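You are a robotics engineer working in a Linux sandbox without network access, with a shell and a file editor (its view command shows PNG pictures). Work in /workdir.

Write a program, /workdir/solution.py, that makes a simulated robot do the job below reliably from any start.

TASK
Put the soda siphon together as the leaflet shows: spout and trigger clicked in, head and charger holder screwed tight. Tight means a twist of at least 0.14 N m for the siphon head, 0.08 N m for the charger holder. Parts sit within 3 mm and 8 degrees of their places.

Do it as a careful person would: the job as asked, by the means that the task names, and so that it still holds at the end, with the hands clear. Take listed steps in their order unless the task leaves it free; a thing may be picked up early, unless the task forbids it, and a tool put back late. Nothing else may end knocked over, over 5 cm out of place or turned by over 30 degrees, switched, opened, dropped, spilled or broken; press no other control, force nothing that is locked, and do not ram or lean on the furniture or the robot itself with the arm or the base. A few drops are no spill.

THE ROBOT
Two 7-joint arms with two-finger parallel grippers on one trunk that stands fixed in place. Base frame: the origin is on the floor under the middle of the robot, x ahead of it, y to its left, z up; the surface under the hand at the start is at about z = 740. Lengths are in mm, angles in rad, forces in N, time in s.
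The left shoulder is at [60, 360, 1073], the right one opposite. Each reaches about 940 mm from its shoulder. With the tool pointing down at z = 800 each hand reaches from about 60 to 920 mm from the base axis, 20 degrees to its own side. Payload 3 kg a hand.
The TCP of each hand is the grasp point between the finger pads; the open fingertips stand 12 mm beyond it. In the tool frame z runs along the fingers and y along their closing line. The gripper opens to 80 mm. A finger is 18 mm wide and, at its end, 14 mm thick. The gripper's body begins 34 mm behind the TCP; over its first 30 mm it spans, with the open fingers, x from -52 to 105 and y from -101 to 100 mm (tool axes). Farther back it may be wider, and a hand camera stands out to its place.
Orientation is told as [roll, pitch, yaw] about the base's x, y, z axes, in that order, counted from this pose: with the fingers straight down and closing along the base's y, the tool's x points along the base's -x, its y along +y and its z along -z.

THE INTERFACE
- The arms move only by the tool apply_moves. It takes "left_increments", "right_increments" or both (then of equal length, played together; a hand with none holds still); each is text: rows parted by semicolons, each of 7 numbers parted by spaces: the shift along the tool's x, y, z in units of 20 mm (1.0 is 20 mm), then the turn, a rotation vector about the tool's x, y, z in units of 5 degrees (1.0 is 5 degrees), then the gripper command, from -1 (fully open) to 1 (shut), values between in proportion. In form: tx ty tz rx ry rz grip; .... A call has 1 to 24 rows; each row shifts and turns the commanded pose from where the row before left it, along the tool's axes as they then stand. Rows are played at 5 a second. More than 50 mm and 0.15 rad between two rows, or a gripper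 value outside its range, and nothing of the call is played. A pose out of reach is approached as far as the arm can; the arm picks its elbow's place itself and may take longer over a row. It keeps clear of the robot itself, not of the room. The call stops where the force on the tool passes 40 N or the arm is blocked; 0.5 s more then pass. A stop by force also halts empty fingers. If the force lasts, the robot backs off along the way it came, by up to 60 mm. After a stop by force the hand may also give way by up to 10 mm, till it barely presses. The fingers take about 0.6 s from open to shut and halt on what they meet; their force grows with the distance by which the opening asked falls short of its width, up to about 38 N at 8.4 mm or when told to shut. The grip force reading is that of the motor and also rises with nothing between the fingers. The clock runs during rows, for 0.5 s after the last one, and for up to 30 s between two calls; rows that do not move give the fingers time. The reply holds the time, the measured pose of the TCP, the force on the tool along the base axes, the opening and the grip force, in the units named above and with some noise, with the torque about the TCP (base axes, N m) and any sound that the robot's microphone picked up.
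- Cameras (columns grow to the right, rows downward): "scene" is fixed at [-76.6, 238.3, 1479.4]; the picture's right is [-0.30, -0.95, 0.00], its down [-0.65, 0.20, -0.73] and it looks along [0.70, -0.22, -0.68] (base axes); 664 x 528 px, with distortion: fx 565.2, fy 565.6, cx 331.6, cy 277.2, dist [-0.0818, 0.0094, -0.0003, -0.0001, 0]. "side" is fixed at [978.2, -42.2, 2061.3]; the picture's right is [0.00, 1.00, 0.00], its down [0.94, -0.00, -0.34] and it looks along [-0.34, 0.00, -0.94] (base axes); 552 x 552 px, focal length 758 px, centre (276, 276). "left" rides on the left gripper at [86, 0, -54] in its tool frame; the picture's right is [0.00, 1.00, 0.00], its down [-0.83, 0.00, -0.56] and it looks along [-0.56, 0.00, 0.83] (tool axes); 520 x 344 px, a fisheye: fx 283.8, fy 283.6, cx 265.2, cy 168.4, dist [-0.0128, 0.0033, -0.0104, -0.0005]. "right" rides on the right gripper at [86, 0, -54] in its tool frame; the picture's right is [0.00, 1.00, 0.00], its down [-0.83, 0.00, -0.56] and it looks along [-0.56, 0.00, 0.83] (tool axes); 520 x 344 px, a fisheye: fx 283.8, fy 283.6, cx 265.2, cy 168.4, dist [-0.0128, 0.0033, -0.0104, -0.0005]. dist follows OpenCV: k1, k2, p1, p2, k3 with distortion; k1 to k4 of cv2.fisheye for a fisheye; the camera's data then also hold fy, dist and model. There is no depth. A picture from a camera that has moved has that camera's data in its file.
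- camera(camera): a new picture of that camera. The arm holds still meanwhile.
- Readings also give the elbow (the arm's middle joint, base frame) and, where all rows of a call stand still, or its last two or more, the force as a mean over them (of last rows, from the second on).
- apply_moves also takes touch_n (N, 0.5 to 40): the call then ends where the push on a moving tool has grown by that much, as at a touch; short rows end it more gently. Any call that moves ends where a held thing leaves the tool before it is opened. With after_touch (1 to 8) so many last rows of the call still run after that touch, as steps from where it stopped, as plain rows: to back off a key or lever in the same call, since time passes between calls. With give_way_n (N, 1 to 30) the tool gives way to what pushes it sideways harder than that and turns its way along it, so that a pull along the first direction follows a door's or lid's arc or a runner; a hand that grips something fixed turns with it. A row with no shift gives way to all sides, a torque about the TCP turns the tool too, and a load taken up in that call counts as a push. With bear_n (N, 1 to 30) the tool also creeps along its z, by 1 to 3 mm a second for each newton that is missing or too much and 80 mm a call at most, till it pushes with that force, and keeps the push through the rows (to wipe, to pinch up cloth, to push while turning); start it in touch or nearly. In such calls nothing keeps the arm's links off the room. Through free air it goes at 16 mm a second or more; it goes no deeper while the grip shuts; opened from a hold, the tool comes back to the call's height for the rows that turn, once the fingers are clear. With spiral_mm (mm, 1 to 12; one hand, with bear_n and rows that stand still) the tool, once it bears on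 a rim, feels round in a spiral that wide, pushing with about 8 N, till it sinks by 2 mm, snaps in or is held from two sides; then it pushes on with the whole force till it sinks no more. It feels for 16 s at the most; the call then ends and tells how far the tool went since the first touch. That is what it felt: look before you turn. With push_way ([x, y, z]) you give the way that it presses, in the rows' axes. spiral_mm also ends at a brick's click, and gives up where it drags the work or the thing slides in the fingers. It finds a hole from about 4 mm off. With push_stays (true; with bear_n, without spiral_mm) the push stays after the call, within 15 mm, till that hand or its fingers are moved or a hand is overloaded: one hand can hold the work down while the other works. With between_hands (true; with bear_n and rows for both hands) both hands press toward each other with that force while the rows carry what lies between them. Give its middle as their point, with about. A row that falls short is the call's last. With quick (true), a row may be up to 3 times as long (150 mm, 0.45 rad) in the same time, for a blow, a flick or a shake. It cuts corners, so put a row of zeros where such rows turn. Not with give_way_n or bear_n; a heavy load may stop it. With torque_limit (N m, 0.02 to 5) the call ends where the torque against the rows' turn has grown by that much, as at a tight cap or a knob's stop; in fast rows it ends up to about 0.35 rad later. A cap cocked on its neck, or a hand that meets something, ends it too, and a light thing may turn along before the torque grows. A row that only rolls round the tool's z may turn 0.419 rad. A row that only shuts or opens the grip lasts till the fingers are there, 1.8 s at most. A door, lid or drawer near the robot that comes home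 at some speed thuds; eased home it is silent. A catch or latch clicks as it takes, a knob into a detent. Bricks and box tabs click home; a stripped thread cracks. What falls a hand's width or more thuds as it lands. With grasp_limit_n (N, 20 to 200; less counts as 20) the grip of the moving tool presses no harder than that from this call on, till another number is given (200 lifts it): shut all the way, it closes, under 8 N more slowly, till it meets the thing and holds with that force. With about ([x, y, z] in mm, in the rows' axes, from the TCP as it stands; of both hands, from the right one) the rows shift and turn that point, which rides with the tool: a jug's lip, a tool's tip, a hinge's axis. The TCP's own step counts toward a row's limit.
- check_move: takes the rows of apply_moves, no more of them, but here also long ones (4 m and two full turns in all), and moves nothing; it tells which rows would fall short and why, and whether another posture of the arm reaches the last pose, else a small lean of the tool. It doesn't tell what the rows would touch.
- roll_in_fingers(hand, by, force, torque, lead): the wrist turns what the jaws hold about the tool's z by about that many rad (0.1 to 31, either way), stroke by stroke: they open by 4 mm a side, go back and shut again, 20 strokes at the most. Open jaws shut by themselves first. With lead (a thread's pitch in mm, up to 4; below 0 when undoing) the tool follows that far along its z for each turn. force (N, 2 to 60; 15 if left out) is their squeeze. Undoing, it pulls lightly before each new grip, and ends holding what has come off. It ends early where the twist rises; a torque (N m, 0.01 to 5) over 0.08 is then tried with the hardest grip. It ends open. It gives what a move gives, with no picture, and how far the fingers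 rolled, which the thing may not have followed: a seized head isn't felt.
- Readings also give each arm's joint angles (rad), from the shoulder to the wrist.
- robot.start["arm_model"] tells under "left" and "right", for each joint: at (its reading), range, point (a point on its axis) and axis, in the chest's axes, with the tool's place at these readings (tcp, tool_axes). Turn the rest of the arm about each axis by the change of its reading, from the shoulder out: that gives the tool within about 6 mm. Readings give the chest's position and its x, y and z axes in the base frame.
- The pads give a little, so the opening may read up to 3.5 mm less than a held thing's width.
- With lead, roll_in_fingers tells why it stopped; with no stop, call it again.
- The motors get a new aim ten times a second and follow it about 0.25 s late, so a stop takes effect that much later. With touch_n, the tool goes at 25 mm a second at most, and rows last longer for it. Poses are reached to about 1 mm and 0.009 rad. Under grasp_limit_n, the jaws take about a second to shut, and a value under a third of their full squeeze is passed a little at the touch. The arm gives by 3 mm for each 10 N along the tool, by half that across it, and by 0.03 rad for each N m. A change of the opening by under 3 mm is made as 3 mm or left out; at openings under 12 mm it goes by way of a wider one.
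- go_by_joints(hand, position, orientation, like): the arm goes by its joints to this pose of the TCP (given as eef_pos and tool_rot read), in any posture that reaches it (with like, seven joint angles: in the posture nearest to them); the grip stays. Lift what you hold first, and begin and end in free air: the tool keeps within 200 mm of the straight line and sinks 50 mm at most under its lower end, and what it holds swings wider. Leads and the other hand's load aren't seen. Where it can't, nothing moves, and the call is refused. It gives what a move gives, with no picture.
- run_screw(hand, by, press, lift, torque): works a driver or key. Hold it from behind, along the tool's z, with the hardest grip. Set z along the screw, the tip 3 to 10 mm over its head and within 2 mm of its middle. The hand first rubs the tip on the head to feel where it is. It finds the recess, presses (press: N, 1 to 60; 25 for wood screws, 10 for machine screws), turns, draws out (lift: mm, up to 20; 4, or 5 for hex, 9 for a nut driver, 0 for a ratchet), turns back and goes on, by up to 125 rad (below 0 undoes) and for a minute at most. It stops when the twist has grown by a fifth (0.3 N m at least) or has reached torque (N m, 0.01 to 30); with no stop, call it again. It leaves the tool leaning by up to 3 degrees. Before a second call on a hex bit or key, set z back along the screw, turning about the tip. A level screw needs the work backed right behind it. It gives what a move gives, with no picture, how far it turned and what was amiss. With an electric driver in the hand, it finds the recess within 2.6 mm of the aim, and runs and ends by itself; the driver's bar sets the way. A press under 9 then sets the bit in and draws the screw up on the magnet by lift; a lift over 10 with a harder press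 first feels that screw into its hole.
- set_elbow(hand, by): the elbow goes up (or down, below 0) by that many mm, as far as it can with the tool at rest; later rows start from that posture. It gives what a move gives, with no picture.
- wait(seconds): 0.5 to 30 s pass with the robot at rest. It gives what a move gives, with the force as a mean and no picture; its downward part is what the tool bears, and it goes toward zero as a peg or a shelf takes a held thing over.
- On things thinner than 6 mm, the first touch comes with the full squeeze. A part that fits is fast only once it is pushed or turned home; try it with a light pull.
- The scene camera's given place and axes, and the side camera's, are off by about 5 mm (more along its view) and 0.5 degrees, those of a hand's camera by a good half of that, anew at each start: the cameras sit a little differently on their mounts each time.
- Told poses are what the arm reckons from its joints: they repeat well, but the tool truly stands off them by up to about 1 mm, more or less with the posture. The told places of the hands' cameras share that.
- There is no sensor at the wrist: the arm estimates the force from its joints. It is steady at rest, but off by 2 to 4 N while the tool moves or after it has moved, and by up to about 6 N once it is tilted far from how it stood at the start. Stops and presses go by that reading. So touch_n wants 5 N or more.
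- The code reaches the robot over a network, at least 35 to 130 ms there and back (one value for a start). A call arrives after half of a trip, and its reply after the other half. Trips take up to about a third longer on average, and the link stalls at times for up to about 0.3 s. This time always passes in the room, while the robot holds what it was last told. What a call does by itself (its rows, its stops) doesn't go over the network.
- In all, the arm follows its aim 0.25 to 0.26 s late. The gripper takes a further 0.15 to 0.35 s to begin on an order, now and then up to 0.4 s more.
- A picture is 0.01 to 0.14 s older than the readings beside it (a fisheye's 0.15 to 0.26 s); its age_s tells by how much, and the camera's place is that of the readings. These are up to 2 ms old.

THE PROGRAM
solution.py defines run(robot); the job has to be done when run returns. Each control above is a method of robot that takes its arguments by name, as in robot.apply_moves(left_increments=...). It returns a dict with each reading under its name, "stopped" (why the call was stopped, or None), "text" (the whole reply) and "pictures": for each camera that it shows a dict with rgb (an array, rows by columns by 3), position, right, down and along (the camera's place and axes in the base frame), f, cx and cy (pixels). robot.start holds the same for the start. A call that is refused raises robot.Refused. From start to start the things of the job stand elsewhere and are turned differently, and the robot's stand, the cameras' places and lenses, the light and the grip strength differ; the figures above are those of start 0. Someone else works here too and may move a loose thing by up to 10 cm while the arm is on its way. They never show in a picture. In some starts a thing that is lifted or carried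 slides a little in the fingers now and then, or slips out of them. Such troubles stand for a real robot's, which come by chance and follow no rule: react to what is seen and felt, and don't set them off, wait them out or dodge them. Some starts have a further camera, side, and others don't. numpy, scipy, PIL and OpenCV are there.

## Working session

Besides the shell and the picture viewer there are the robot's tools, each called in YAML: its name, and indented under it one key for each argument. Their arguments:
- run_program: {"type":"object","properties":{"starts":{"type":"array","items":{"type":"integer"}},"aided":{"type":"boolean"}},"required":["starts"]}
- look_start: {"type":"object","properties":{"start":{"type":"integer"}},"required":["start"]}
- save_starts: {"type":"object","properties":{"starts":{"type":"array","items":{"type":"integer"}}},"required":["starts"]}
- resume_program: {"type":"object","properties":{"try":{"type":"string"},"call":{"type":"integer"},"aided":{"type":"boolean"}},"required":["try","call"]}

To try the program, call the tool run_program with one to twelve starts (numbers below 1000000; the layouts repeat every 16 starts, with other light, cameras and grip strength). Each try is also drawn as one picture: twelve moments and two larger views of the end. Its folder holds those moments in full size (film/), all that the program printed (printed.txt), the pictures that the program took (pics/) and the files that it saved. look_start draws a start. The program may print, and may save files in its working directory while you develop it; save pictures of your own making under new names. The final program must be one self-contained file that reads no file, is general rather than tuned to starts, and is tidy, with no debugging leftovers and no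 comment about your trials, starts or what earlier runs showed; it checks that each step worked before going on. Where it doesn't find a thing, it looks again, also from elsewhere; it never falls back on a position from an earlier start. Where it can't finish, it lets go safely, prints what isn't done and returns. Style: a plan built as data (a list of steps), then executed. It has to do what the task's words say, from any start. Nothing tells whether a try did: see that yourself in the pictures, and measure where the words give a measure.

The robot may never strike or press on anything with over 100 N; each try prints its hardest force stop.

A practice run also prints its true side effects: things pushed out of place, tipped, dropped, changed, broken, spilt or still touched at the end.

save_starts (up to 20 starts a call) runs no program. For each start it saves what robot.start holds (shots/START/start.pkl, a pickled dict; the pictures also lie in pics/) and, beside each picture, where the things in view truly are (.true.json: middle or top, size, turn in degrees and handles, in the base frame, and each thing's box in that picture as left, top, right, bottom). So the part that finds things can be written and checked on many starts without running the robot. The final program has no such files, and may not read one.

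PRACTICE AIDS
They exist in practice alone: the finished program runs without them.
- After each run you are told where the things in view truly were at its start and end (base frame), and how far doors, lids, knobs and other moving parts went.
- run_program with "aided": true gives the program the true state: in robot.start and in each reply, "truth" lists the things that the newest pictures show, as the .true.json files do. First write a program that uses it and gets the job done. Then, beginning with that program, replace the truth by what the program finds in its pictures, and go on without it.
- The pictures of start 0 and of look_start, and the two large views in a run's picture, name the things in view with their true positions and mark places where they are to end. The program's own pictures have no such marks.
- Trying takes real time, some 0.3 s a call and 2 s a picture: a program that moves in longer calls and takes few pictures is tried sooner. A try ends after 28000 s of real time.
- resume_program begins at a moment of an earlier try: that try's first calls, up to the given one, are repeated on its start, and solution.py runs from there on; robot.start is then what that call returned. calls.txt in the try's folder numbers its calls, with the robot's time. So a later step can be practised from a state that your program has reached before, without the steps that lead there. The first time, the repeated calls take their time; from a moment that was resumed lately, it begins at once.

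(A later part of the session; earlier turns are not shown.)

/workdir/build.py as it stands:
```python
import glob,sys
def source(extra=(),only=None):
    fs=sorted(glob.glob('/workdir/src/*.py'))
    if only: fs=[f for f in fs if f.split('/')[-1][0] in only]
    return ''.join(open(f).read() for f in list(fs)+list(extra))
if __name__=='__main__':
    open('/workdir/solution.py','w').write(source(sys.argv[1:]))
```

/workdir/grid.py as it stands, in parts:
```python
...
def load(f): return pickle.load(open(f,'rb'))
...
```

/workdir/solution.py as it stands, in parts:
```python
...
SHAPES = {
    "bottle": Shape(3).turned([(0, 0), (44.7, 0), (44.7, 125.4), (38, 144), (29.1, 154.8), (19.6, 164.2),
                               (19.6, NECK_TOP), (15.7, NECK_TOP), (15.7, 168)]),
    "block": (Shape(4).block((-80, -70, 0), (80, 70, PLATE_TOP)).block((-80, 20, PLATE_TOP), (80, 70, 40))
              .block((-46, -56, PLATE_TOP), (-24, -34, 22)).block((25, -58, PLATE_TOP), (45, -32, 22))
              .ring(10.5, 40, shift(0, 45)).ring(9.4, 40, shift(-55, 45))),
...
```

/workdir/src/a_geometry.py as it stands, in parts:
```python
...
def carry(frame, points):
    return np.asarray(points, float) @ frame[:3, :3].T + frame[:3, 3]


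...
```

```bash
cd /workdir && cat lib1.py lib2.py lib3.py e1.py e2.py e3.py e4.py e5.py
```

```text
DOWN=pose(axes=TOOL_DOWN)
def round_grips(z,yaws=range(0,360,15)): return [shift(z=z)@turn(Z,a)@DOWN for a in yaws]
def pick(b,sc,p,h,n,grips,op,spread=(3,3,0.3,0,0,0),**o):
    p.park(OTHER[h]); b.tag=n+' pick'
    T=np.array([sc.places[n]@g for g in grips])
    t=time.time(); R=p.routes(h,np.stack([T@shift(z=-65),T],1),p.rider(op),sc.solids([n])); print('routes',len(R),round(time.time()-t,2),R[0].index,R[0].merit)
    r=R[0]; b.asked[h]=80; p.enter(r); v=b.look(h)
    f=fit(SHAPES[n],sc.places[n],[v],spread,5); print('fit',n,round(f.score,2),(f.place-sc.places[n])[:3,3]); 
    T=f.place@grips[r.index]; b.jaws(h,op); p.move(h,[T@shift(z=-15)]); p.move(h,[T],8); b.jaws(h,0,**o); b.rest(h,2)
    seat=inverse(grips[r.index]); p.loads[h]=Load(n,seat); del sc.places[n]
    p.move(h,[raised(T,40)],15); 
def observer(b,sc,p,h,point,tools,blockers):
    o=OTHER[h]; C=[]; cost=[]
    ty=tools[0][:3,1]
    for d in (190,230,280):
        for el in (12,25):
            for az in range(0,360,15):
                s=heading(az)*np.cos(np.radians(el))-Z*np.sin(np.radians(el))
                eye=point-d*s
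                if any(k.hides(np.array([point]),eye)[0] for k in blockers): continue
                C.append(camera_at(eye,point,Z)); cost.append(d/40+3*(1-abs(s@ty)))
    sol=sc.solids()+[Solid(k.frame,tuple(np.add(k.half,15)),k.round) for k in p.arm_solids(h)+[k for T in tools for k in p.hand_solids(h,T)]]
    C=np.array(C); back=C.copy(); back[:,:3,3]+=unit((C[:,:3,3]-point)*[1,1,0])*60
    t=time.time(); R=p.routes(o,np.stack([back,C],1),p.rider(80),sol,np.array(cost)); print('observer',len(R),round(time.time()-t,2),R[0].poses[-1][:3,3],cost[R[0].index])
    p.enter(R[0],2); return R[0]
def bring(b,sc,p,h,goals,gap,target):
    L=p.loads[h]; T=np.array([g@inverse(L.seat) for g in goals])
    R=p.routes(h,np.stack([raised(T,gap),T],1),p.rider(b.opening(h)+10),sc.solids(['bottle','sleeve','seal'] + (['tube','head'] if L.name not in('sleeve','seal') else [])),high_balls=p.rider(40,L)); print('bring',len(R),R[0].index)
    p.enter(R[0]); return R[0]
def align(b,sc,p,h,target,socket,gap,tip=(0,0,0),spin=True,tspread=(1.5,1.5,0.5,0,0,0)):
    L=p.loads[h]; b.tag=L.name+' align'
    for i in range(3):
        vs=[b.look(h),b.look(OTHER[h])]; T=b.tool(h)
        hs=p.hand_solids(h); pl=T@L.seat
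        f=fit(SHAPES[L.name],pl,vs,(2,0.5,2,1,4,1),4,hs,pivot=T)
        g=fit(SHAPES[target],sc.places[target],vs,tspread,3,hs+[s.moved(f.place) for s in SHAPES[L.name].core],pivot=sc.places[target])
        b.data[-1]['fits']=b.data[-2]['fits']=[(L.name,f.place),(target,g.place)]
        d=inverse(T)@f.place@inverse(L.seat)
        print('held',round(f.score,2),round(f.seen),d[:3,3],np.degrees(rotation_between(np.eye(4),d)),'target',round(g.score,2),(g.place-sc.places[target])[:3,3],np.degrees(rotation_between(sc.places[target],g.place)))
        L.seat=inverse(T)@f.place; sc.places[target]=g.place
        goal=g.place@socket
        if spin: goal=pose(goal[:3,3],axes_zy(goal[:3,2],f.place[:3,1]))
        want=raised(goal,gap); e=(want-f.place)[:3,3]; a=np.degrees(rotation_between(f.place,want)); print('err',e,a)
        if norm(a)>1.5: p.move(h,[want@inverse(L.seat)])
        if norm(e[:2])<2 and norm(a)<3: break
        settle(b,p,h,carry(want,tip),tip)
    return goal
def settle(b,p,h,point,tip=(0,0,0),tol=0.3):
    for i in range(5):
        e=point-carry(p.held_place(h),tip); print('   settle',e)
        if norm(e[:2])<tol and abs(e[2])<1: break
        p.move(h,[pose(e)@b.tool(h)])
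def sink(b,h,depth,step,**o):
    T=b.tool(h); return b.follow(h,[raised(T,-depth)],step,**o)
def leave(p,r):
    p.move(r.hand,[r.poses[1]]); p.park(r.hand)
def tenon_grips(place,tilts=(0,12,25),depths=(6,5,4,3)):
    s=-np.sign(place[2,0]); base=pose(axes=np.column_stack([-Z,np.cross(s*X,-Z),s*X])); G=[];C=[]
    for t in tilts:
        for d in depths:
            G.append(shift(s*(d-18*np.sin(np.radians(t))),0,-1)@base@turn(Y,-t)@shift(9,0,-12)); C.append((6-d)*1.0+abs(t-12)*0.1)
    return G,np.array(C)
def meet(b,sc,p,g,grips,H=(470,0,1190)):
    r=OTHER[g]; seat=p.loads[g].seat; side=1 if g=='left' else -1
    P=pose(H)@np.array([pose(axes=R) for R in Rotation.random(3000,random_state=1).as_matrix()])
    best=None
    for gr in grips:
        G=P@inverse(seat); R=P@gr
        k=np.flatnonzero((G[:,1,2]*side<-0.45)&(R[:,1,2]*side>0.45)&(G[:,2,2]<0)&(R[:,2,2]<0))
        Jg,og=b.arms[g].solve(G[k]); Jr,orr=b.arms[r].solve(R[k]@shift(z=-65)); Jr2,o2=b.arms[r].solve(R[k],Jr)
        m=np.where(og&orr&o2,np.minimum(np.minimum(b.arms[g].margin(Jg),b.arms[r].margin(Jr)),b.arms[r].margin(Jr2)),-9)
        m=np.minimum(m,0.5)-0.3*np.abs(G[k,2,2]-R[k,2,2])-0.2*(abs(G[k,0,2])+abs(R[k,0,2]))
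        i=m.argmax()
        if best is None or m[i]>best[0]: best=(m[i],G[k[i]],Jg[i],R[k[i]],gr)
    m,G,Jg,R,gr=best; print('meet',m,G[:3,2],R[:3,2],'gap',gap_to(p.hand_solids(g,G),carry_balls([R],np.vstack([HAND_BALLS,finger_balls(26)]))))
    p.swing(g,G,Jg); far=R@shift(z=-130); p.swing(r,far,b.arms[r].solve([far])[0][0]); p.move(r,[R@shift(z=-60)])
    return gr
def take(b,sc,p,g,gr,op=26):
    r=OTHER[g]; L=p.loads[g]; b.tag=L.name+' meet'; vs=[b.look(g),b.look(r)]; T=b.tool(g)
    f=fit(SHAPES[L.name],T@L.seat,vs,(2,1,2,2,5,2),4,p.hand_solids(g),pivot=T); b.data[-1]['fits']=b.data[-2]['fits']=[(L.name,f.place)]
    d=inverse(T)@f.place@inverse(L.seat); print('held',round(f.score,2),round(f.seen),d[:3,3],np.degrees(rotation_between(np.eye(4),d)))
    R=f.place@gr; b.asked[r]=op; p.move(r,[R@shift(z=-20)],15); p.move(r,[R],8); print('miss',(inverse(R)@b.tool(r))[:3,3])
    seat=inverse(b.tool(r))@f.place; b.jaws(r,0); b.jaws(g,20); p.loads[r]=Load(L.name,inverse(gr)); p.loads[g]=None
    p.move(g,[b.tool(g)@shift(z=-100)],25)
def plug(b,sc,p,g,n,spiral):
    G,C=tenon_grips(sc.places[n]); p.park(OTHER[g]); b.tag=n+' pick'
    T=np.array([sc.places[n]@x for x in G]); R=p.routes(g,np.stack([T@shift(z=-65),T],1),p.rider(18),sc.solids([n]),C); print([(r.index,round(r.merit,1)) for r in R])
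    r=R[0]; b.asked[g]=80; p.enter(r); v=b.look(g); f=fit(SHAPES[n],sc.places[n],[v],(3,3,0.3,1,1,3),5); print('fit',n,round(f.score,2),(f.place-sc.places[n])[:3,3])
    T=f.place@G[r.index]; b.jaws(g,18); p.move(g,[T@shift(z=-15)]); p.move(g,[T],5); print('miss',(inverse(T)@b.tool(g))[:3,3]); b.jaws(g,0); p.loads[g]=Load(n,inverse(G[r.index])); del sc.places[n]; p.move(g,[raised(T,40)],15)
    gr=meet(b,sc,p,g,[shift(z=15)@turn(Z,a)@DOWN for a in (90,-90)]); take(b,sc,p,g,gr); h=OTHER[g]; p.park(g)
    goal=sc.places['head']@SOCKETS[n]; T=goal@inverse(p.loads[h].seat)
    R=p.routes(h,[[raised(T,20),T]],p.rider(24),sc.solids(['head','tube']),high_balls=p.rider(24,p.loads[h])); p.enter(R[0])
    ob=observer(b,sc,p,h,goal[:3,3]+5*Z,R[0].poses[1:],[])
    goal=align(b,sc,p,h,'head',SOCKETS[n],20,spin=False,tspread=(1.5,1.5,0.5,0,0,3))
    settle(b,p,h,goal[:3,3]+14*Z,tol=0.4); b.tag=n+' in'
    st=sink(b,h,15,1.5,touch_n=6); b.look(g); print('depth',(p.held_place(h)-goal)[:3,3])
    if spiral: b.rest(h,3,bear_n=20,spiral_mm=3)
    else:
        for f in (4,8,12,16,22,28): b.rest(h,5,bear_n=f); print('depth',(p.held_place(h)-goal)[:3,3])
    b.look(g); print('depth',(p.held_place(h)-goal)[:3,3])
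    b.follow(h,[raised(b.tool(h),12)],1,touch_n=25 if spiral else 30); print('depth',(p.held_place(h)-goal)[:3,3]); b.rest(h,3)
    b.jaws(h,26); p.loads[h]=None; sink(b,h,-50,40); b.jaws(h,80); b.look(g); b.look(h); sc.places[n]=goal; leave(p,ob); p.park(h)
def tilt_grips(z,tilts,yaws=range(0,360,15)):
    G=[shift(z=z)@turn(Z,a)@DOWN@turn(Y,t) for t in tilts for a in yaws]; return G,np.array([abs(t)/10 for t in tilts for a in yaws])
def pick2(b,sc,p,h,n,grips,cost,op,spread=(3,3,0.3,0,0,0),**o):
    p.park(OTHER[h]); b.tag=n+' pick'
    T=np.array([sc.places[n]@g for g in grips])
    R=p.routes(h,np.stack([T@shift(z=-65),T],1),p.rider(op),sc.solids([n]),cost); print('routes',len(R),R[0].index,R[0].merit)
    r=R[0]; b.asked[h]=80; p.enter(r); v=b.look(h)
    f=fit(SHAPES[n],sc.places[n],[v],spread,5); print('fit',n,round(f.score,2),(f.place-sc.places[n])[:3,3]); b.data[-1]['fits']=[(n,f.place)]
    T=f.place@grips[r.index]; b.jaws(h,op); p.move(h,[T@shift(z=-15)]); p.move(h,[T],8); b.jaws(h,0,**o)
    seat=inverse(grips[r.index]); p.loads[h]=Load(n,seat); del sc.places[n]
    p.move(h,[raised(T,40)],15); 
def bring2(b,sc,p,h,goals,gap,without):
    L=p.loads[h]; T=np.array([g@inverse(L.seat) for g in goals])
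    R=p.routes(h,np.stack([raised(T,gap),T],1),p.rider(b.opening(h)+12),sc.solids(without),high_balls=p.rider(40,L)); print('bring',len(R),R[0].index)
    p.enter(R[0]); return R[0]
def run(robot):
    b,sc,p=setup4(robot); h='left'; o='right'
    try:
        spins=lambda G:[G@turn(Z,a) for a in range(0,360,15)]
        neck=lambda: carry(sc.places['bottle'],(0,0,185))
        # sleeve
        pick(b,sc,p,h,'sleeve',round_grips(63-5+12),50,grasp_limit_n=20)
        r=bring(b,sc,p,h,spins(sc.places['bottle']@shift(z=180-63+6)),64,'bottle')
        ob=observer(b,sc,p,h,neck(),r.poses[1:],sc.solids(['bottle']))
        g=align(b,sc,p,h,'bottle',shift(z=180),7)
        settle(b,p,h,g[:3,3]-8*Z)
        sink(b,h,63-6-8,5,touch_n=6); b.jaws(h,45); p.loads[h]=None; sink(b,h,-60,40); b.jaws(h,80); b.tag='sleeve done'; b.look(h); leave(p,ob)
        # seal
        pick(b,sc,p,h,'seal',round_grips(4+12),50,grasp_limit_n=20)
        r=bring(b,sc,p,h,spins(sc.places['bottle']@shift(z=177)),10,'bottle')
        ob=observer(b,sc,p,h,neck(),r.poses[1:],sc.solids(['bottle']))
        g=align(b,sc,p,h,'bottle',shift(z=180),7)
        settle(b,p,h,g[:3,3]+1.5*Z)
        sink(b,h,1.5+3.5,2,touch_n=8); b.look(o); b.jaws(h,45); p.loads[h]=None; sink(b,h,-15,40); b.look(o); b.jaws(h,0); sink(b,h,25,2,touch_n=10); b.rest(h,3)
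        sink(b,h,-60,40); b.jaws(h,80); b.tag='seal done'; b.look(h); leave(p,ob)
        # tube
        pick(b,sc,p,h,'tube',round_grips(179),40,spread=(2,2,0.3,1,1,0),grasp_limit_n=200)
        r=bring(b,sc,p,h,spins(sc.places['bottle']@shift(z=180-168.5)),175.5,'bottle')
        ob=observer(b,sc,p,h,neck(),r.poses[1:],sc.solids(['bottle']))
        g=align(b,sc,p,h,'bottle',shift(z=180),7)
        settle(b,p,h,g[:3,3]+2*Z)
        st=sink(b,h,12,3,touch_n=6)
        if st: b.look(o); b.rest(h,3,bear_n=5,spiral_mm=4); b.look(o)
        sink(b,h,170,20,touch_n=12); b.look(o); b.jaws(h,40); p.loads[h]=None; sink(b,h,-60,40); b.jaws(h,80); b.tag='tube done'; b.look(o); leave(p,ob)
        sc.places['tube']=sc.places['bottle']@shift(z=180-168.5)
        # head
        pick(b,sc,p,h,'head',[shift(z=30)@turn(Z,a)@DOWN for a in (90,-90)],70,spread=(2,2,0.3,0,0,3))
        r=bring(b,sc,p,h,spins(sc.places['bottle']@shift(z=170)),30,'bottle')
        ob=observer(b,sc,p,h,neck(),r.poses[1:],sc.solids(['bottle','tube']))
        g=align(b,sc,p,h,'bottle',shift(z=180),20)
        settle(b,p,h,g[:3,3]+3*Z)
        st=sink(b,h,25,2,touch_n=6); b.look(o)
    finally:
        pickle.dump(b.data,open('data.pkl','wb'))
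def run(robot):
    B=pose((417.4,-47.3,740)); H=B@shift(z=165.2)@turn(Z,-49)
    b,sc,p=resume4(robot,{'right':20},bottle=B,head=H,spout=H@SOCKETS['spout'],trigger=H@SOCKETS['trigger']); h='left'; o='right'
    p.parked={'left':True,'right':True}
    for n in ('sleeve','seal','tube'): del sc.places[n]
    spins=lambda G:[G@turn(Z,a) for a in range(0,360,15)]
    try:
        T=sc.places['trigger']@shift(0,1,17+12)@turn(Z,90)@DOWN
        r=p.routes(h,[[raised(T,8),T]],p.rider(0),sc.solids(['head','trigger']))[0]; b.asked[h]=0; p.enter(r); sink(b,h,10,2,touch_n=5)
        for f in (8,14,20,26): r_=b.rest(h,5,bear_n=f)
        print({k:v for k,v in b.readings.items() if 'left' not in k and 'right' not in k and k not in('pictures','truth','arm_model','text')})
        sink(b,h,-70,40); b.jaws(h,80); b.look(h)
        G,C=tilt_grips(52,(0,-15,15,-30,30)); pick2(b,sc,p,h,'charger',G,C,40)
        r=bring2(b,sc,p,h,spins(H@shift(z=56-10)),17,[])
        ob=observer(b,sc,p,h,carry(H,(0,0,60)),r.poses[1:],sc.solids(['head','bottle']))
        g=align(b,sc,p,h,'head',shift(z=56),7,tspread=(1.5,1.5,0.5,0,0,3))
        settle(b,p,h,g[:3,3]+2*Z,tol=0.5); st=sink(b,h,25,2,touch_n=5); b.look(o); print('depth',(p.held_place(h)-g)[:3,3]); sc.places['charger']=p.held_place(h)
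        b.jaws(h,35); p.loads[h]=None; sink(b,h,-50,20); b.tag='charger done'; b.look(o); leave(p,ob)
        G=[shift(z=60)@pose(axes=np.column_stack([-Z,np.cross(X,-Z),X]))@turn(Y,t) for t in (45,35,25)]
        print(sc.places['holder']@G[0])
        pick2(b,sc,p,h,'holder',G,np.array([0,1,2.]),50,spread=(3,3,0.3,0,0,4))
        H=sc.places['head']; top=sc.places['charger'][2,3]+65-H[2,3]
        r=bring2(b,sc,p,h,spins(H@shift(z=48)),top+7-48,['charger'])
        ob=observer(b,sc,p,h,carry(H,(0,0,top-5)),r.poses[1:],sc.solids(['head','bottle','charger']))
        g=align(b,sc,p,h,'head',shift(z=top),7,tspread=(1.5,1.5,0.5,0,0,3))
        settle(b,p,h,g[:3,3]+2*Z,tol=0.6); st=sink(b,h,top-56,8,touch_n=5); settle(b,p,h,carry(sc.places['head'],(0,0,58)),tol=0.4); sink(b,h,20,2,touch_n=5); b.look(o); print('depth',(p.held_place(h)-sc.places['head'])[:3,3])
        P=p.held_place(h); b.jaws(h,50); p.loads[h]=None; p.move(h,[b.tool(h)@shift(z=-50)],15); b.look(o); b.look(h)
        P=pose(np.r_[sc.places['head'][:2,3],P[2,3]]); sc.places['holder']=P
        T=np.array([P@shift(z=62)@turn(Z,a)@DOWN for a in range(0,360,15)]); J,ok=b.arms[h].solve(T); p.move(o,[ob.poses[1]])
        r=p.routes(h,np.stack([raised(T,40),T],1),p.rider(50),sc.solids(['holder']),np.abs(J[:,6]-1.5)*3)[0]; p.enter(r,2); b.jaws(h,0)
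        def tr():
            r=b.call('camera',camera=o); T={t['name']:t for t in r['truth']}
            a,c=T['charger holder'],T['siphon bottle']; print('   T holder',a['centre'],a['yaw'],a['tilt'],a['foot_top_z'],'bottle',c['centre'],c['yaw'],c['tilt'],'rel',(a['yaw']-c['yaw'])%360); return c['yaw']
        tr()
        for k in range(6):
            st=b.play(h,[turn(Z,22.5)]*12,bear_n=18,torque_limit=0.2); tr()
            if st: break
            b.jaws(h,45); b.play(h,[shift(z=-8)@turn(Z,-22.5)]+[turn(Z,-22.5)]*11); b.jaws(h,0)
        for k in range(3): b.play(h,[turn(Z,2)]*3,bear_n=22); tr()
        b.jaws(h,60); sink(b,h,-80,40); b.look(o); b.look(h)
    finally:
        pickle.dump(b.data,open('data.pkl','wb'))
def run(robot):
    B=pose((415.3,-46.3,740)); H=B@shift(z=165.2)@turn(Z,-47)
    b,sc,p=resume4(robot,{'right':20,'left':35},bottle=B,head=H,spout=H@SOCKETS['spout'],trigger=H@SOCKETS['trigger'],charger=H@shift(z=46)); h='left'; o='right'
    p.parked={'left':False,'right':True}
    for n in ('sleeve','seal','tube'): del sc.places[n]
    spins=lambda G:[G@turn(Z,a) for a in range(0,360,15)]
    try:
        def lying(c,yaw): 
            a=heading(yaw); return pose(np.array([c[0],c[1],755.3])-37.5*a,np.column_stack([-Z,np.cross(a,-Z),a]))
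        for i in range(3):
            c=carry(sc.places['holder'],(0,0,37.5)); T=camera_at(c+[0,0,330],c,X); p.swing(h,T,b.arms[h].solve([T])[0][0]); b.jaws(h,80); v=b.look(h)
            t=[t for t in b.pic['truth'] if t['name']=='charger holder'][0]; print(t)
            F=[fit(SHAPES['holder'],lying(t['centre'],a),[v],(3,3,0.3,0,0,8),5) for a in range(0,360,15)]; f=max(F,key=lambda f:f.score); print(f.score,f.place)
            moved=norm(f.place[:3,3]-sc.places['holder'][:3,3]); sc.places['holder']=f.place
            G=[shift(z=60)@pose(axes=np.column_stack([-Z,np.cross(X,-Z),X]))@turn(Y,t) for t in (45,35,25)]
            pick2(b,sc,p,h,'holder',G,np.array([0,1,2.]),50,spread=(3,3,0.3,0,0,4))
            if b.opening(h)>20: break
            p.loads[h]=None; sc.places['holder']=f.place
        H=sc.places['head']; top=sc.places['charger'][2,3]+65-H[2,3]
        r=bring2(b,sc,p,h,spins(H@shift(z=48)),top+7-48,['charger'])
        ob=observer(b,sc,p,h,carry(H,(0,0,top-5)),r.poses[1:],sc.solids(['head','bottle','charger']))
        g=align(b,sc,p,h,'head',shift(z=top),7,tspread=(1.5,1.5,0.5,0,0,3))
        settle(b,p,h,g[:3,3]+2*Z,tol=0.9); st=sink(b,h,top-58,8,touch_n=5); settle(b,p,h,carry(sc.places['head'],(0,0,58)),tol=0.5); b.look(o); sink(b,h,20,2,touch_n=5); b.look(o); print('depth',(p.held_place(h)-sc.places['head'])[:3,3])
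        P=p.held_place(h); b.jaws(h,50); p.loads[h]=None; p.move(h,[b.tool(h)@shift(z=-50)],15); b.look(o); b.look(h)
        P=pose(np.r_[sc.places['head'][:2,3],P[2,3]]); sc.places['holder']=P
        T=np.array([P@shift(z=62)@turn(Z,a)@DOWN for a in range(0,360,15)]); J,ok=b.arms[h].solve(T); p.move(o,[ob.poses[1]])
        r=p.routes(h,np.stack([raised(T,40),T],1),p.rider(50),sc.solids(['holder']),np.abs(J[:,6]-1.5)*3)[0]; p.enter(r,2); b.jaws(h,0)
        def tr():
            r=b.call('camera',camera=o); T={t['name']:t for t in r['truth']}
            a,c=T['charger holder'],T['siphon bottle']; print('   T holder',a['centre'],a['yaw'],a['tilt'],a['foot_top_z'],'bottle',c['centre'],c['yaw'],c['tilt'],'rel',(a['yaw']-c['yaw'])%360,T.get('soda charger',{}).get('foot_top_z')); return c['yaw']
        tr()
        for k in range(7):
            st=b.play(h,[turn(Z,22.5)]*12,bear_n=15,torque_limit=0.25); y=tr()
            if st: break
            b.jaws(h,45); b.play(h,[shift(z=-8)@turn(Z,-22.5)]+[turn(Z,-22.5)]*11); b.jaws(h,0)
        for k in range(3): b.play(h,[turn(Z,2)]*3,bear_n=22); tr()
        b.jaws(h,60); sink(b,h,-80,40); b.look(o); b.look(h)
    finally:
        pickle.dump(b.data,open('data.pkl','wb'))
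def run(robot):
    B=pose((415.3,-46.3,740)); H=B@shift(z=165.2)@turn(Z,-47)
    b,sc,p=resume4(robot,{'right':20,'left':45},bottle=B,head=H,spout=H@SOCKETS['spout'],trigger=H@SOCKETS['trigger'],charger=H@shift(z=46)); h='left'; o='right'
    try:
        def tr():
            r=b.call('camera',camera=o); T={t['name']:t for t in r['truth']}
            a,c,d=T['charger holder'],T['siphon bottle'],T['siphon head']; print('   T holder',a['centre'],a['yaw'],a['tilt'],a['foot_top_z'],'bottle',c['centre'],c['yaw'],c['tilt'],'rel',(a['yaw']-d['yaw'])%360,'head-bottle',(d['yaw']-c['yaw'])%360,T.get('soda charger',{}).get('foot_top_z')); return c['yaw']
        y0=tr()
        for k in range(7):
            b.play(h,[turn(Z,-22.5)]*12); b.follow(h,[pose((417,-46.3,1016),b.tool(h)[:3,:3])]); b.jaws(h,0)
            st=b.play(h,[turn(Z,22.5)]*12,bear_n=15,torque_limit=0.25); y=tr()
            if st or abs(y-y0)>15: break
            b.jaws(h,45)
        for f in (15,22,22,28,28): b.play(h,[turn(Z,2)]*3,bear_n=f); tr()
        b.jaws(h,60); sink(b,h,-80,40); b.look(o); b.look(h)
    finally:
        pickle.dump(b.data,open('data.pkl','wb'))
def run(robot):
    b=Dev(robot); sc=Scene(740.0); p=Pilot(b,sc); import builtins; pr=builtins.print; builtins.print=lambda *a,**k:None
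    try:
        y=[t for t in robot.start['truth'] if 'bottle' in t['name']][0]['centre'][1]
        b.tag='park'
        for h in HANDS: p.park(h)
        for h in HANDS: b.look(h)
        b.tag='survey'
        for h in HANDS:
            p.park(OTHER[h])
            for o in survey_tools(b.arms[h],y,740):
                if o:
                    try: p.parked[h]=False; st=b.swing(h,o[0],o[1])
                    except Trouble as e: pr(e); continue
                    if st: pr(st)
                    b.look(h)
        p.park(h)
    finally:
        b.data[0]['truth']=b.data[0]['truth']+robot.start['truth']
        pickle.dump(b.data,open('data.pkl','wb'))
```

View /workdir/start0/pics/000_scene.png

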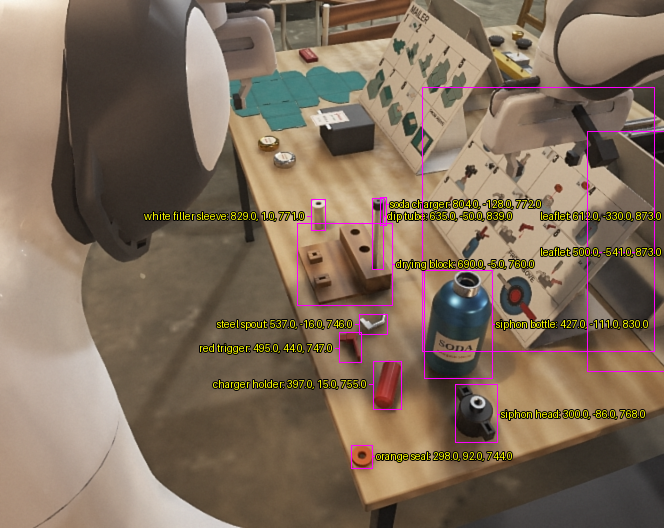

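```bash
cd /workdir && ls runs | tr '\n' ' '; ls v | tr '\n' ' '; ls shots/0 shots/0/pics; cat > tmp1.py <<'E'
from dev import *
for s in range(16):
    st=pickle.load(open(f'shots/{s}/start.pkl','rb'))
    print(s,list(st['pictures']),st['left_eef_pos'],st['right_eef_pos'],st['chest position'],np.round(st['left_tool_rot'],2),np.round(st['right_tool_rot'],2))
    P,C=pickle.load(open(f'v/scene{s+16}.pkl','rb'))
    print('    ',' '.join(f"{n[:3]}({carry(p,SHAPES[n].middle)[0]:.0f},{carry(p,SHAPES[n].middle)[1]:.0f})" for n,p in P.items()))
E
python3 tmp1.py
```

```text
002_start0 003_start0 004_start0 005_start13 006_start0 006_start12 006_start2 006_start3 007_start11 007_start4 008_start4 009_start4 010_start4 011_start4 012_start4 013_start4 014_start4 015_start4 016_start16 016_start17 016_start18 016_start19 016_start20 016_start21 016_start22 016_start23 016_start24 016_start25 016_start26 016_start27 017_start28 017_start29 017_start30 017_start31 a1.png cal16.pkl cal17.pkl cal18.pkl cal19.pkl cal20.pkl cal21.pkl cal22.pkl cal23.pkl cal24.pkl cal25.pkl cal26.pkl cal27.pkl cal28.pkl cal29.pkl cal30.pkl cal31.pkl d1.png d2.png fing.png fing2.png leaf.png or1.png parts.png sc_all0.png sc_all1.png sc_all2.png scene16.pkl scene17.pkl scene18.pkl scene19.pkl scene20.pkl scene21.pkl scene22.pkl scene23.pkl scene24.pkl scene25.pkl scene26.pkl scene27.pkl scene28.pkl scene29.pkl scene30.pkl scene31.pkl scenes1.png sides.png sp1.png sv25.png shots/0:
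pics
start.pkl

shots/0/pics:
000_left.json
000_left.png
000_left.true.json
000_right.json
000_right.png
000_right.true.json
000_scene.json
000_scene.png
000_scene.true.json
000_side.json
000_side.png
000_side.true.json
0 ['scene', 'right', 'left', 'side'] [639.0, 206.8, 1140.4] [464.3, -221.2, 1075.2] [0.0, 0.1, 1072.9] [0. 0. 0.] [-0.  0.  0.]
     bot(426,-111) blo(689,-6) tub(634,-51) hea(299,-86) hol(396,14) sle(829,0) sea(297,91) tri(494,44) spo(624,-53) cha(804,-128)
1 ['scene', 'right', 'left', 'side'] [406.9, 54.5, 1061.1] [567.3, -400.1, 1096.6] [0.0, 0.1, 1073.0] [ 0.  0. -0.] [0. 0. 0.]
     bot(406,-205) blo(641,12) tub(585,-32) hea(486,-28) hol(378,-51) sle(703,20) sea(424,54) tri(637,-175) spo(569,-144) cha(668,-107)
2 ['scene', 'right', 'left', 'side'] [632.8, 191.7, 1102.6] [587.6, -378.8, 1129.5] [-0.0, 0.1, 1073.0] [0. 0. 0.] [0. 0. 0.]
     bot(449,-77) blo(746,72) tub(690,29) hea(562,-10) hol(478,58) sle(573,82) sea(565,-110) tri(668,121) spo(867,-62) cha(632,-46)
3 ['scene', 'right', 'left', 'side'] [552.6, 101.4, 1114.0] [522.8, -395.6, 1101.8] [0.0, -0.1, 1073.0] [0. 0. 0.] [0. 0. 0.]
     bot(501,-147) blo(664,-45) tub(606,-86) hea(363,-129) hol(279,-49) sle(627,-214) sea(850,-57) tri(627,-160) spo(587,9) cha(692,-185)
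4 ['scene', 'right', 'left', 'side'] [479.4, 273.0, 1115.6] [571.0, -189.4, 1059.0] [0.1, -0.0, 1073.2] [0. 0. 0.] [0. 0. 0.]
     bot(413,-42) blo(665,78) tub(608,35) hea(406,99) hol(252,120) sle(516,91) sea(299,49) tri(653,-41) spo(571,134) cha(815,105)
5 ['scene', 'right', 'left', 'side'] [515.9, 122.0, 1135.3] [469.8, -253.1, 1108.8] [-0.1, -0.2, 1073.1] [0. 0. 0.] [0. 0. 0.]
     bot(515,-101) blo(680,-58) tub(629,-109) hea(399,-156) hol(277,-100) sle(827,-94) sea(640,-196) tri(458,-7) spo(773,31) cha(730,-174)
6 ['scene', 'right', 'left', 'side'] [567.5, 313.0, 1066.8] [659.5, -171.8, 1093.3] [-0.2, -0.0, 1073.0] [0. 0. 0.] [ 0.  0. -0.]
     bot(375,57) blo(757,66) tub(701,22) hea(559,-11) hol(599,72) sle(648,-44) sea(466,-32) tri(654,-111) spo(809,-105) cha(627,128)
7 ['scene', 'right', 'left', 'side'] [576.9, 93.2, 1122.0] [420.7, -319.3, 1154.8] [-0.0, -0.0, 1072.9] [ 0. -0.  0.] [0. 0. 0.]
     bot(574,-194) blo(740,-104) tub(685,-149) hea(341,-287) hol(367,-87) sle(688,-221) sea(461,-258) tri(561,-64) spo(893,-176) cha(622,-22)
8 ['scene', 'right', 'left', 'side'] [657.0, 228.1, 1071.8] [449.8, -273.2, 1055.5] [-0.0, 0.2, 1072.9] [0. 0. 0.] [0. 0. 0.]
     bot(296,-63) blo(640,-45) tub(578,-81) hea(405,17) hol(465,-136) sle(796,-50) sea(482,-32) tri(639,-165) spo(789,42) cha(840,65)
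9 ['scene', 'right', 'left', 'side'] [468.6, 230.6, 1145.1] [640.6, -269.4, 1055.9] [0.1, 0.0, 1073.0] [0. 0. 0.] [0. 0. 0.]
     bot(337,-31) blo(698,54) tub(653,-1) hea(498,22) hol(337,106) sle(618,88) sea(492,-50) tri(728,70) spo(518,97) cha(707,-66)
10 ['scene', 'right', 'left', 'side'] [484.7, 11.4, 1089.2] [462.3, -455.1, 1145.4] [-0.0, -0.1, 1073.1] [0. 0. 0.] [0. 0. 0.]
     bot(504,-293) blo(826,-110) tub(758,-134) hea(465,-133) hol(558,-173) sle(585,-96) sea(651,-257) tri(791,-82) spo(692,-168) cha(821,-234)
11 ['scene', 'right', 'left', 'side'] [601.3, 279.9, 1145.1] [589.2, -312.7, 1144.6] [-0.0, 0.2, 1073.1] [ 0. -0. -0.] [0. 0. 0.]
     bot(448,-25) blo(688,45) tub(633,-1) hea(414,99) hol(519,103) sle(808,-21) sea(317,-11) tri(721,-93) spo(828,52) cha(610,-87)
12 ['scene', 'right', 'left', 'side'] [563.6, 310.4, 1117.5] [667.7, -205.4, 1054.8] [0.1, 0.3, 1073.0] [0. 0. 0.] [0. 0. 0.]
     bot(636,0) blo(697,211) tub(678,142) hea(550,79) hol(495,-119) sle(585,-70) sea(716,38) tri(795,116) spo(589,182) cha(779,18)
13 ['scene', 'right', 'left', 'side'] [579.4, 274.9, 1103.4] [544.8, -220.8, 1066.3] [-0.1, 0.1, 1073.0] [0. 0. 0.] [-0. -0.  0.]
     bot(583,-45) blo(740,-6) tub(684,-51) hea(379,14) hol(583,48) sle(876,-108) sea(784,-127) tri(437,-140) spo(571,-271) cha(474,-67)
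14 ['scene', 'right', 'left', 'side'] [369.8, 386.0, 1059.1] [476.8, 90.4, 1158.1] [-0.0, -0.0, 1073.0] [0. 0. 0.] [0. 0. 0.]
     bot(511,324) blo(578,533) tub(567,462) hea(437,434) hol(271,253) sle(445,192) sea(649,405) tri(515,513) spo(667,638) cha(695,436)
15 ['scene', 'right', 'left', 'side'] [660.3, 198.1, 1073.2] [486.9, -234.0, 1156.4] [-0.1, 0.1, 1073.1] [ 0.  0. -0.] [0. 0. 0.]
     bot(457,-22) blo(779,42) tub(725,-5) hea(331,33) hol(510,103) sle(850,-99) sea(634,-96) tri(637,22) spo(610,117) cha(713,-115)
```

```bash
cd /workdir && grep -n "bear_n\|heard\|depth" runs/012_start4/printed.txt | cut -c1-210 | head -30; echo; grep -n -A3 "'bear_n': 28" runs/012_start4/printed.txt | cut -c1-210 | head -12; echo; grep -n "torque_limit" runs/01[01]_start4/printed.txt | cut -c1-260 | head -14
```

```text
66:depth [-0.28 -0.37 10.34]
67:49 316 apply {'bear_n': 4} r p [442.2 -26.  968.7] r [ 0.1 -0.1 40.3] F [0.0, 2.7, 1.6] M [-0.25, -0.06, -0.07] op 13.4 23.4 q7 0.01  
68:depth [-0.2   0.01  7.04]
69:50 318 apply {'bear_n': 8} r p [442.2 -25.9 963.9] r [ 0.  -0.4 40.3] F [2.3, 2.7, 8.0] M [-0.2, -0.12, 0.15] op 13.4 24.4 q7 0.02  
70:depth [-0.12  0.14  2.24]
71:51 320 apply {'bear_n': 12} r p [442.5 -25.7 963.7] r [ 0.1 -0.4 40.4] F [1.3, 2.4, 10.6] M [-0.26, 0.1, 0.13] op 13.4 24.3 q7 0.01  
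72:depth [0.16 0.36 2.04]
73:52 321 apply {'bear_n': 16} r p [442.7 -25.5 962.7] r [ 0.1 -0.5 40.3] F [1.8, 1.1, 14.3] M [-0.29, -0.01, 0.04] op 13.4 23.6 q7 0.02  
74:     | heard: snap
75:depth [0.38 0.58 1.04]
76:53 323 apply {'bear_n': 22} r p [443.3 -25.1 962.4] r [ 0.  -0.6 40.3] F [0.0, 0.4, 21.2] M [-0.37, -0.03, 0.06] op 13.4 24.1 q7 0.02  
77:depth [1.02 0.97 0.74]
78:54 324 apply {'bear_n': 28} r p [443.5 -24.9 960.2] r [ 0.  -0.6 40.4] F [-0.1, -0.8, 27.7] M [-0.25, 0.04, 0.03] op 13.4 23.3 q7 0.02  
79:depth [ 1.22  1.17 -1.46]
83:depth [ 1.33  1.28 -1.56]
85:depth [-0.04  0.56 -1.36]
151:depth [-0.14 -0.31  2.45]
152:106 412 apply {'bear_n': 20, 'spiral_mm': 3} l p [388.7 -72.  962. ] r [  -0.1   -0.5 -140.2] F [-2.6, -0.9, 7.7] M [-0.03, 0.1, -0.01] op 15.4 23.4 q7 -1.49  
158:depth [-1.15 -2.59  0.55]
160:depth [-0.82 -1.2   8.95]

78:54 324 apply {'bear_n': 28} r p [443.5 -24.9 960.2] r [ 0.  -0.6 40.4] F [-0.1, -0.8, 27.7] M [-0.25, 0.04, 0.03] op 13.4 23.3 q7 0.02  
79-depth [ 1.22  1.17 -1.46]
80-     T siphon bottle [418.0, -47.0, 830.0] -85.0 0 [740.0, 920.0]
81-     T siphon head [417.0, -48.0, 933.0] 130.0 0 [905.0, 961.0]

runs/010_start4/printed.txt:26:3 173 apply {'bear_n': 5, 'torque_limit': 0.25} l p [414.3 -42.6 941.4] r [   0.5    0.2 -169.8] F [1.2, -1.2, 1.9] M [-0.04, 0.28, 0.04] op 49.8 24.1 q7 -2.09  
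runs/010_start4/printed.txt:27:4 174 apply {'bear_n': 5, 'torque_limit': 0.25} l p [414.6 -42.8 940.9] r [  0.1   0.4 109.9] F [-0.5, 0.6, 5.4] M [-0.39, 0.09, -0.11] op 49.8 24.2 q7 -3.47  
runs/010_start4/printed.txt:36:12 184 apply {'bear_n': 5, 'torque_limit': 0.25} l p [415.3 -42.9 940.3] r [  -0.2   -0.5 -150.6] F [-2.8, 2.9, 5.2] M [-0.03, 0.08, -0.03] op 49.8 24.2 q7 -1.74  
runs/010_start4/printed.txt:37:13 186 apply {'bear_n': 5, 'torque_limit': 0.25} l p [415.1 -42.7 940. ] r [  0.1   0.3 129.1] F [1.3, 0.0, 5.1] M [0.2, -0.06, 0.02] op 49.8 24.6 q7 -3.1  
runs/010_start4/printed.txt:46:21 195 apply {'bear_n': 5, 'torque_limit': 0.25} l p [414.5 -43.1 939.9] r [  -0.1   -0.4 -131.3] F [-2.8, 0.3, 3.3] M [0.06, 0.21, 0.05] op 49.8 24.9 q7 -1.38  
runs/010_start4/printed.txt:47:22 196 apply {'bear_n': 5, 'torque_limit': 0.25} l p [414.6 -43.  939.4] r [  0.    0.  148.4] F [-1.7, 2.1, 3.5] M [0.27, -0.22, 0.06] op 49.8 24.1 q7 -2.74  
runs/010_start4/printed.txt:56:30 206 apply {'bear_n': 5, 'torque_limit': 0.25} l p [414.9 -43.5 938.6] r [   0.1    0.2 -112.3] F [-1.8, 1.3, 3.4] M [0.09, -0.05, -0.15] op 49.8 24.0 q7 -1.01  
runs/010_start4/printed.txt:57:31 208 apply {'bear_n': 5, 'torque_limit': 0.25} l p [414.7 -43.1 938.2] r [  0.1   0.2 168. ] F [-0.1, 1.9, 2.9] M [-0.08, 0.03, 0.09] op 49.8 23.9 q7 -2.37  
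runs/010_start4/printed.txt:66:39 217 apply {'bear_n': 5, 'torque_limit': 0.25} l p [415.3 -43.5 937.6] r [  0.   -0.1 -92.4] F [3.1, 1.3, 4.8] M [-0.13, 0.38, -0.02] op 49.8 24.1 q7 -0.66  
runs/010_start4/printed.txt:67:40 219 apply {'bear_n': 5, 'torque_limit': 0.25} l p [415.7 -44.2 937.1] r [   0.     0.2 -172.6] F [-0.3, 0.4, 5.4] M [-0.01, 0.01, -0.06] op 49.8 24.3 q7 -2.01  
runs/010_start4/printed.txt:76:48 228 apply {'bear_n': 5, 'torque_limit': 0.25} l p [415.9 -44.1 936.7] r [  0.   -0.2 -72.8] F [-3.0, 2.3, 3.9] M [-0.21, 0.0, 0.05] op 49.8 23.5 q7 -0.3  
runs/010_start4/printed.txt:77:49 230 apply {'bear_n': 5, 'torque_limit': 0.25} l p [416.4 -44.6 936.3] r [   0.1    0.1 -152.9] F [0.1, 1.1, 8.0] M [-0.13, 0.22, -0.03] op 49.8 24.5 q7 -1.65  
```

```bash
cd /workdir && grep -h "STOP" runs/0*/printed.txt | sed 's/.*STOP//' | sed 's/[0-9.]\+/N/g' | sort | uniq -c | sort -rn | head; grep -h "^     |" runs/0*/printed.txt | sed 's/[0-9.]\+/N/g' | cut -c1-220 | sort | uniq -c | sort -rn | head -20
```

```text
      6  stopped in row N (left hand): the force on the tool changed by as much as was asked; the c
      5  stopped in row N (left hand): the force on the tool changed by as much as was asked; the commanded pose now lies on the row's line, as far along as the tool got
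      2  stopped in row N (left hand): the force on the tool changed by as much as was asked; the 
      1 PED stopped in row N (right hand): the force on the tool passed its limit at N N (the readings are from after the stop); the commanded pose is now the measured one
      1 PED stopped in row N (left hand): the force on the tool passed its limit at N N (the readings are from after the stop); the commanded pose is now the measured one
      1  stopped in row N (right hand): the force on the tool changed by as much as was asked; the 
      1  stopped in row N (left hand): the torque grew by the amount asked; the commanded pose is n
      1  stopped in row N (left hand): the torque grew by the amount asked; the commanded pose is 
     57      | left joints allow a turn about the tool's z of: [N, -N]
     10      | right joints allow a turn about the tool's z of: [N, -N]
      5      | stopped in row N (left hand): the force on the tool changed by as much as was asked; the commanded pose now lies on the row's line, as far along as the tool got
      2      | heard: thud
      2      | heard: snap
      1      | the left tool went since the first touch: [-N, -N, -N]
      1      | left hand out of reach, approached as far as the arm can: row N (row N: the arm is stretched; short by N mm and N rad)
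```

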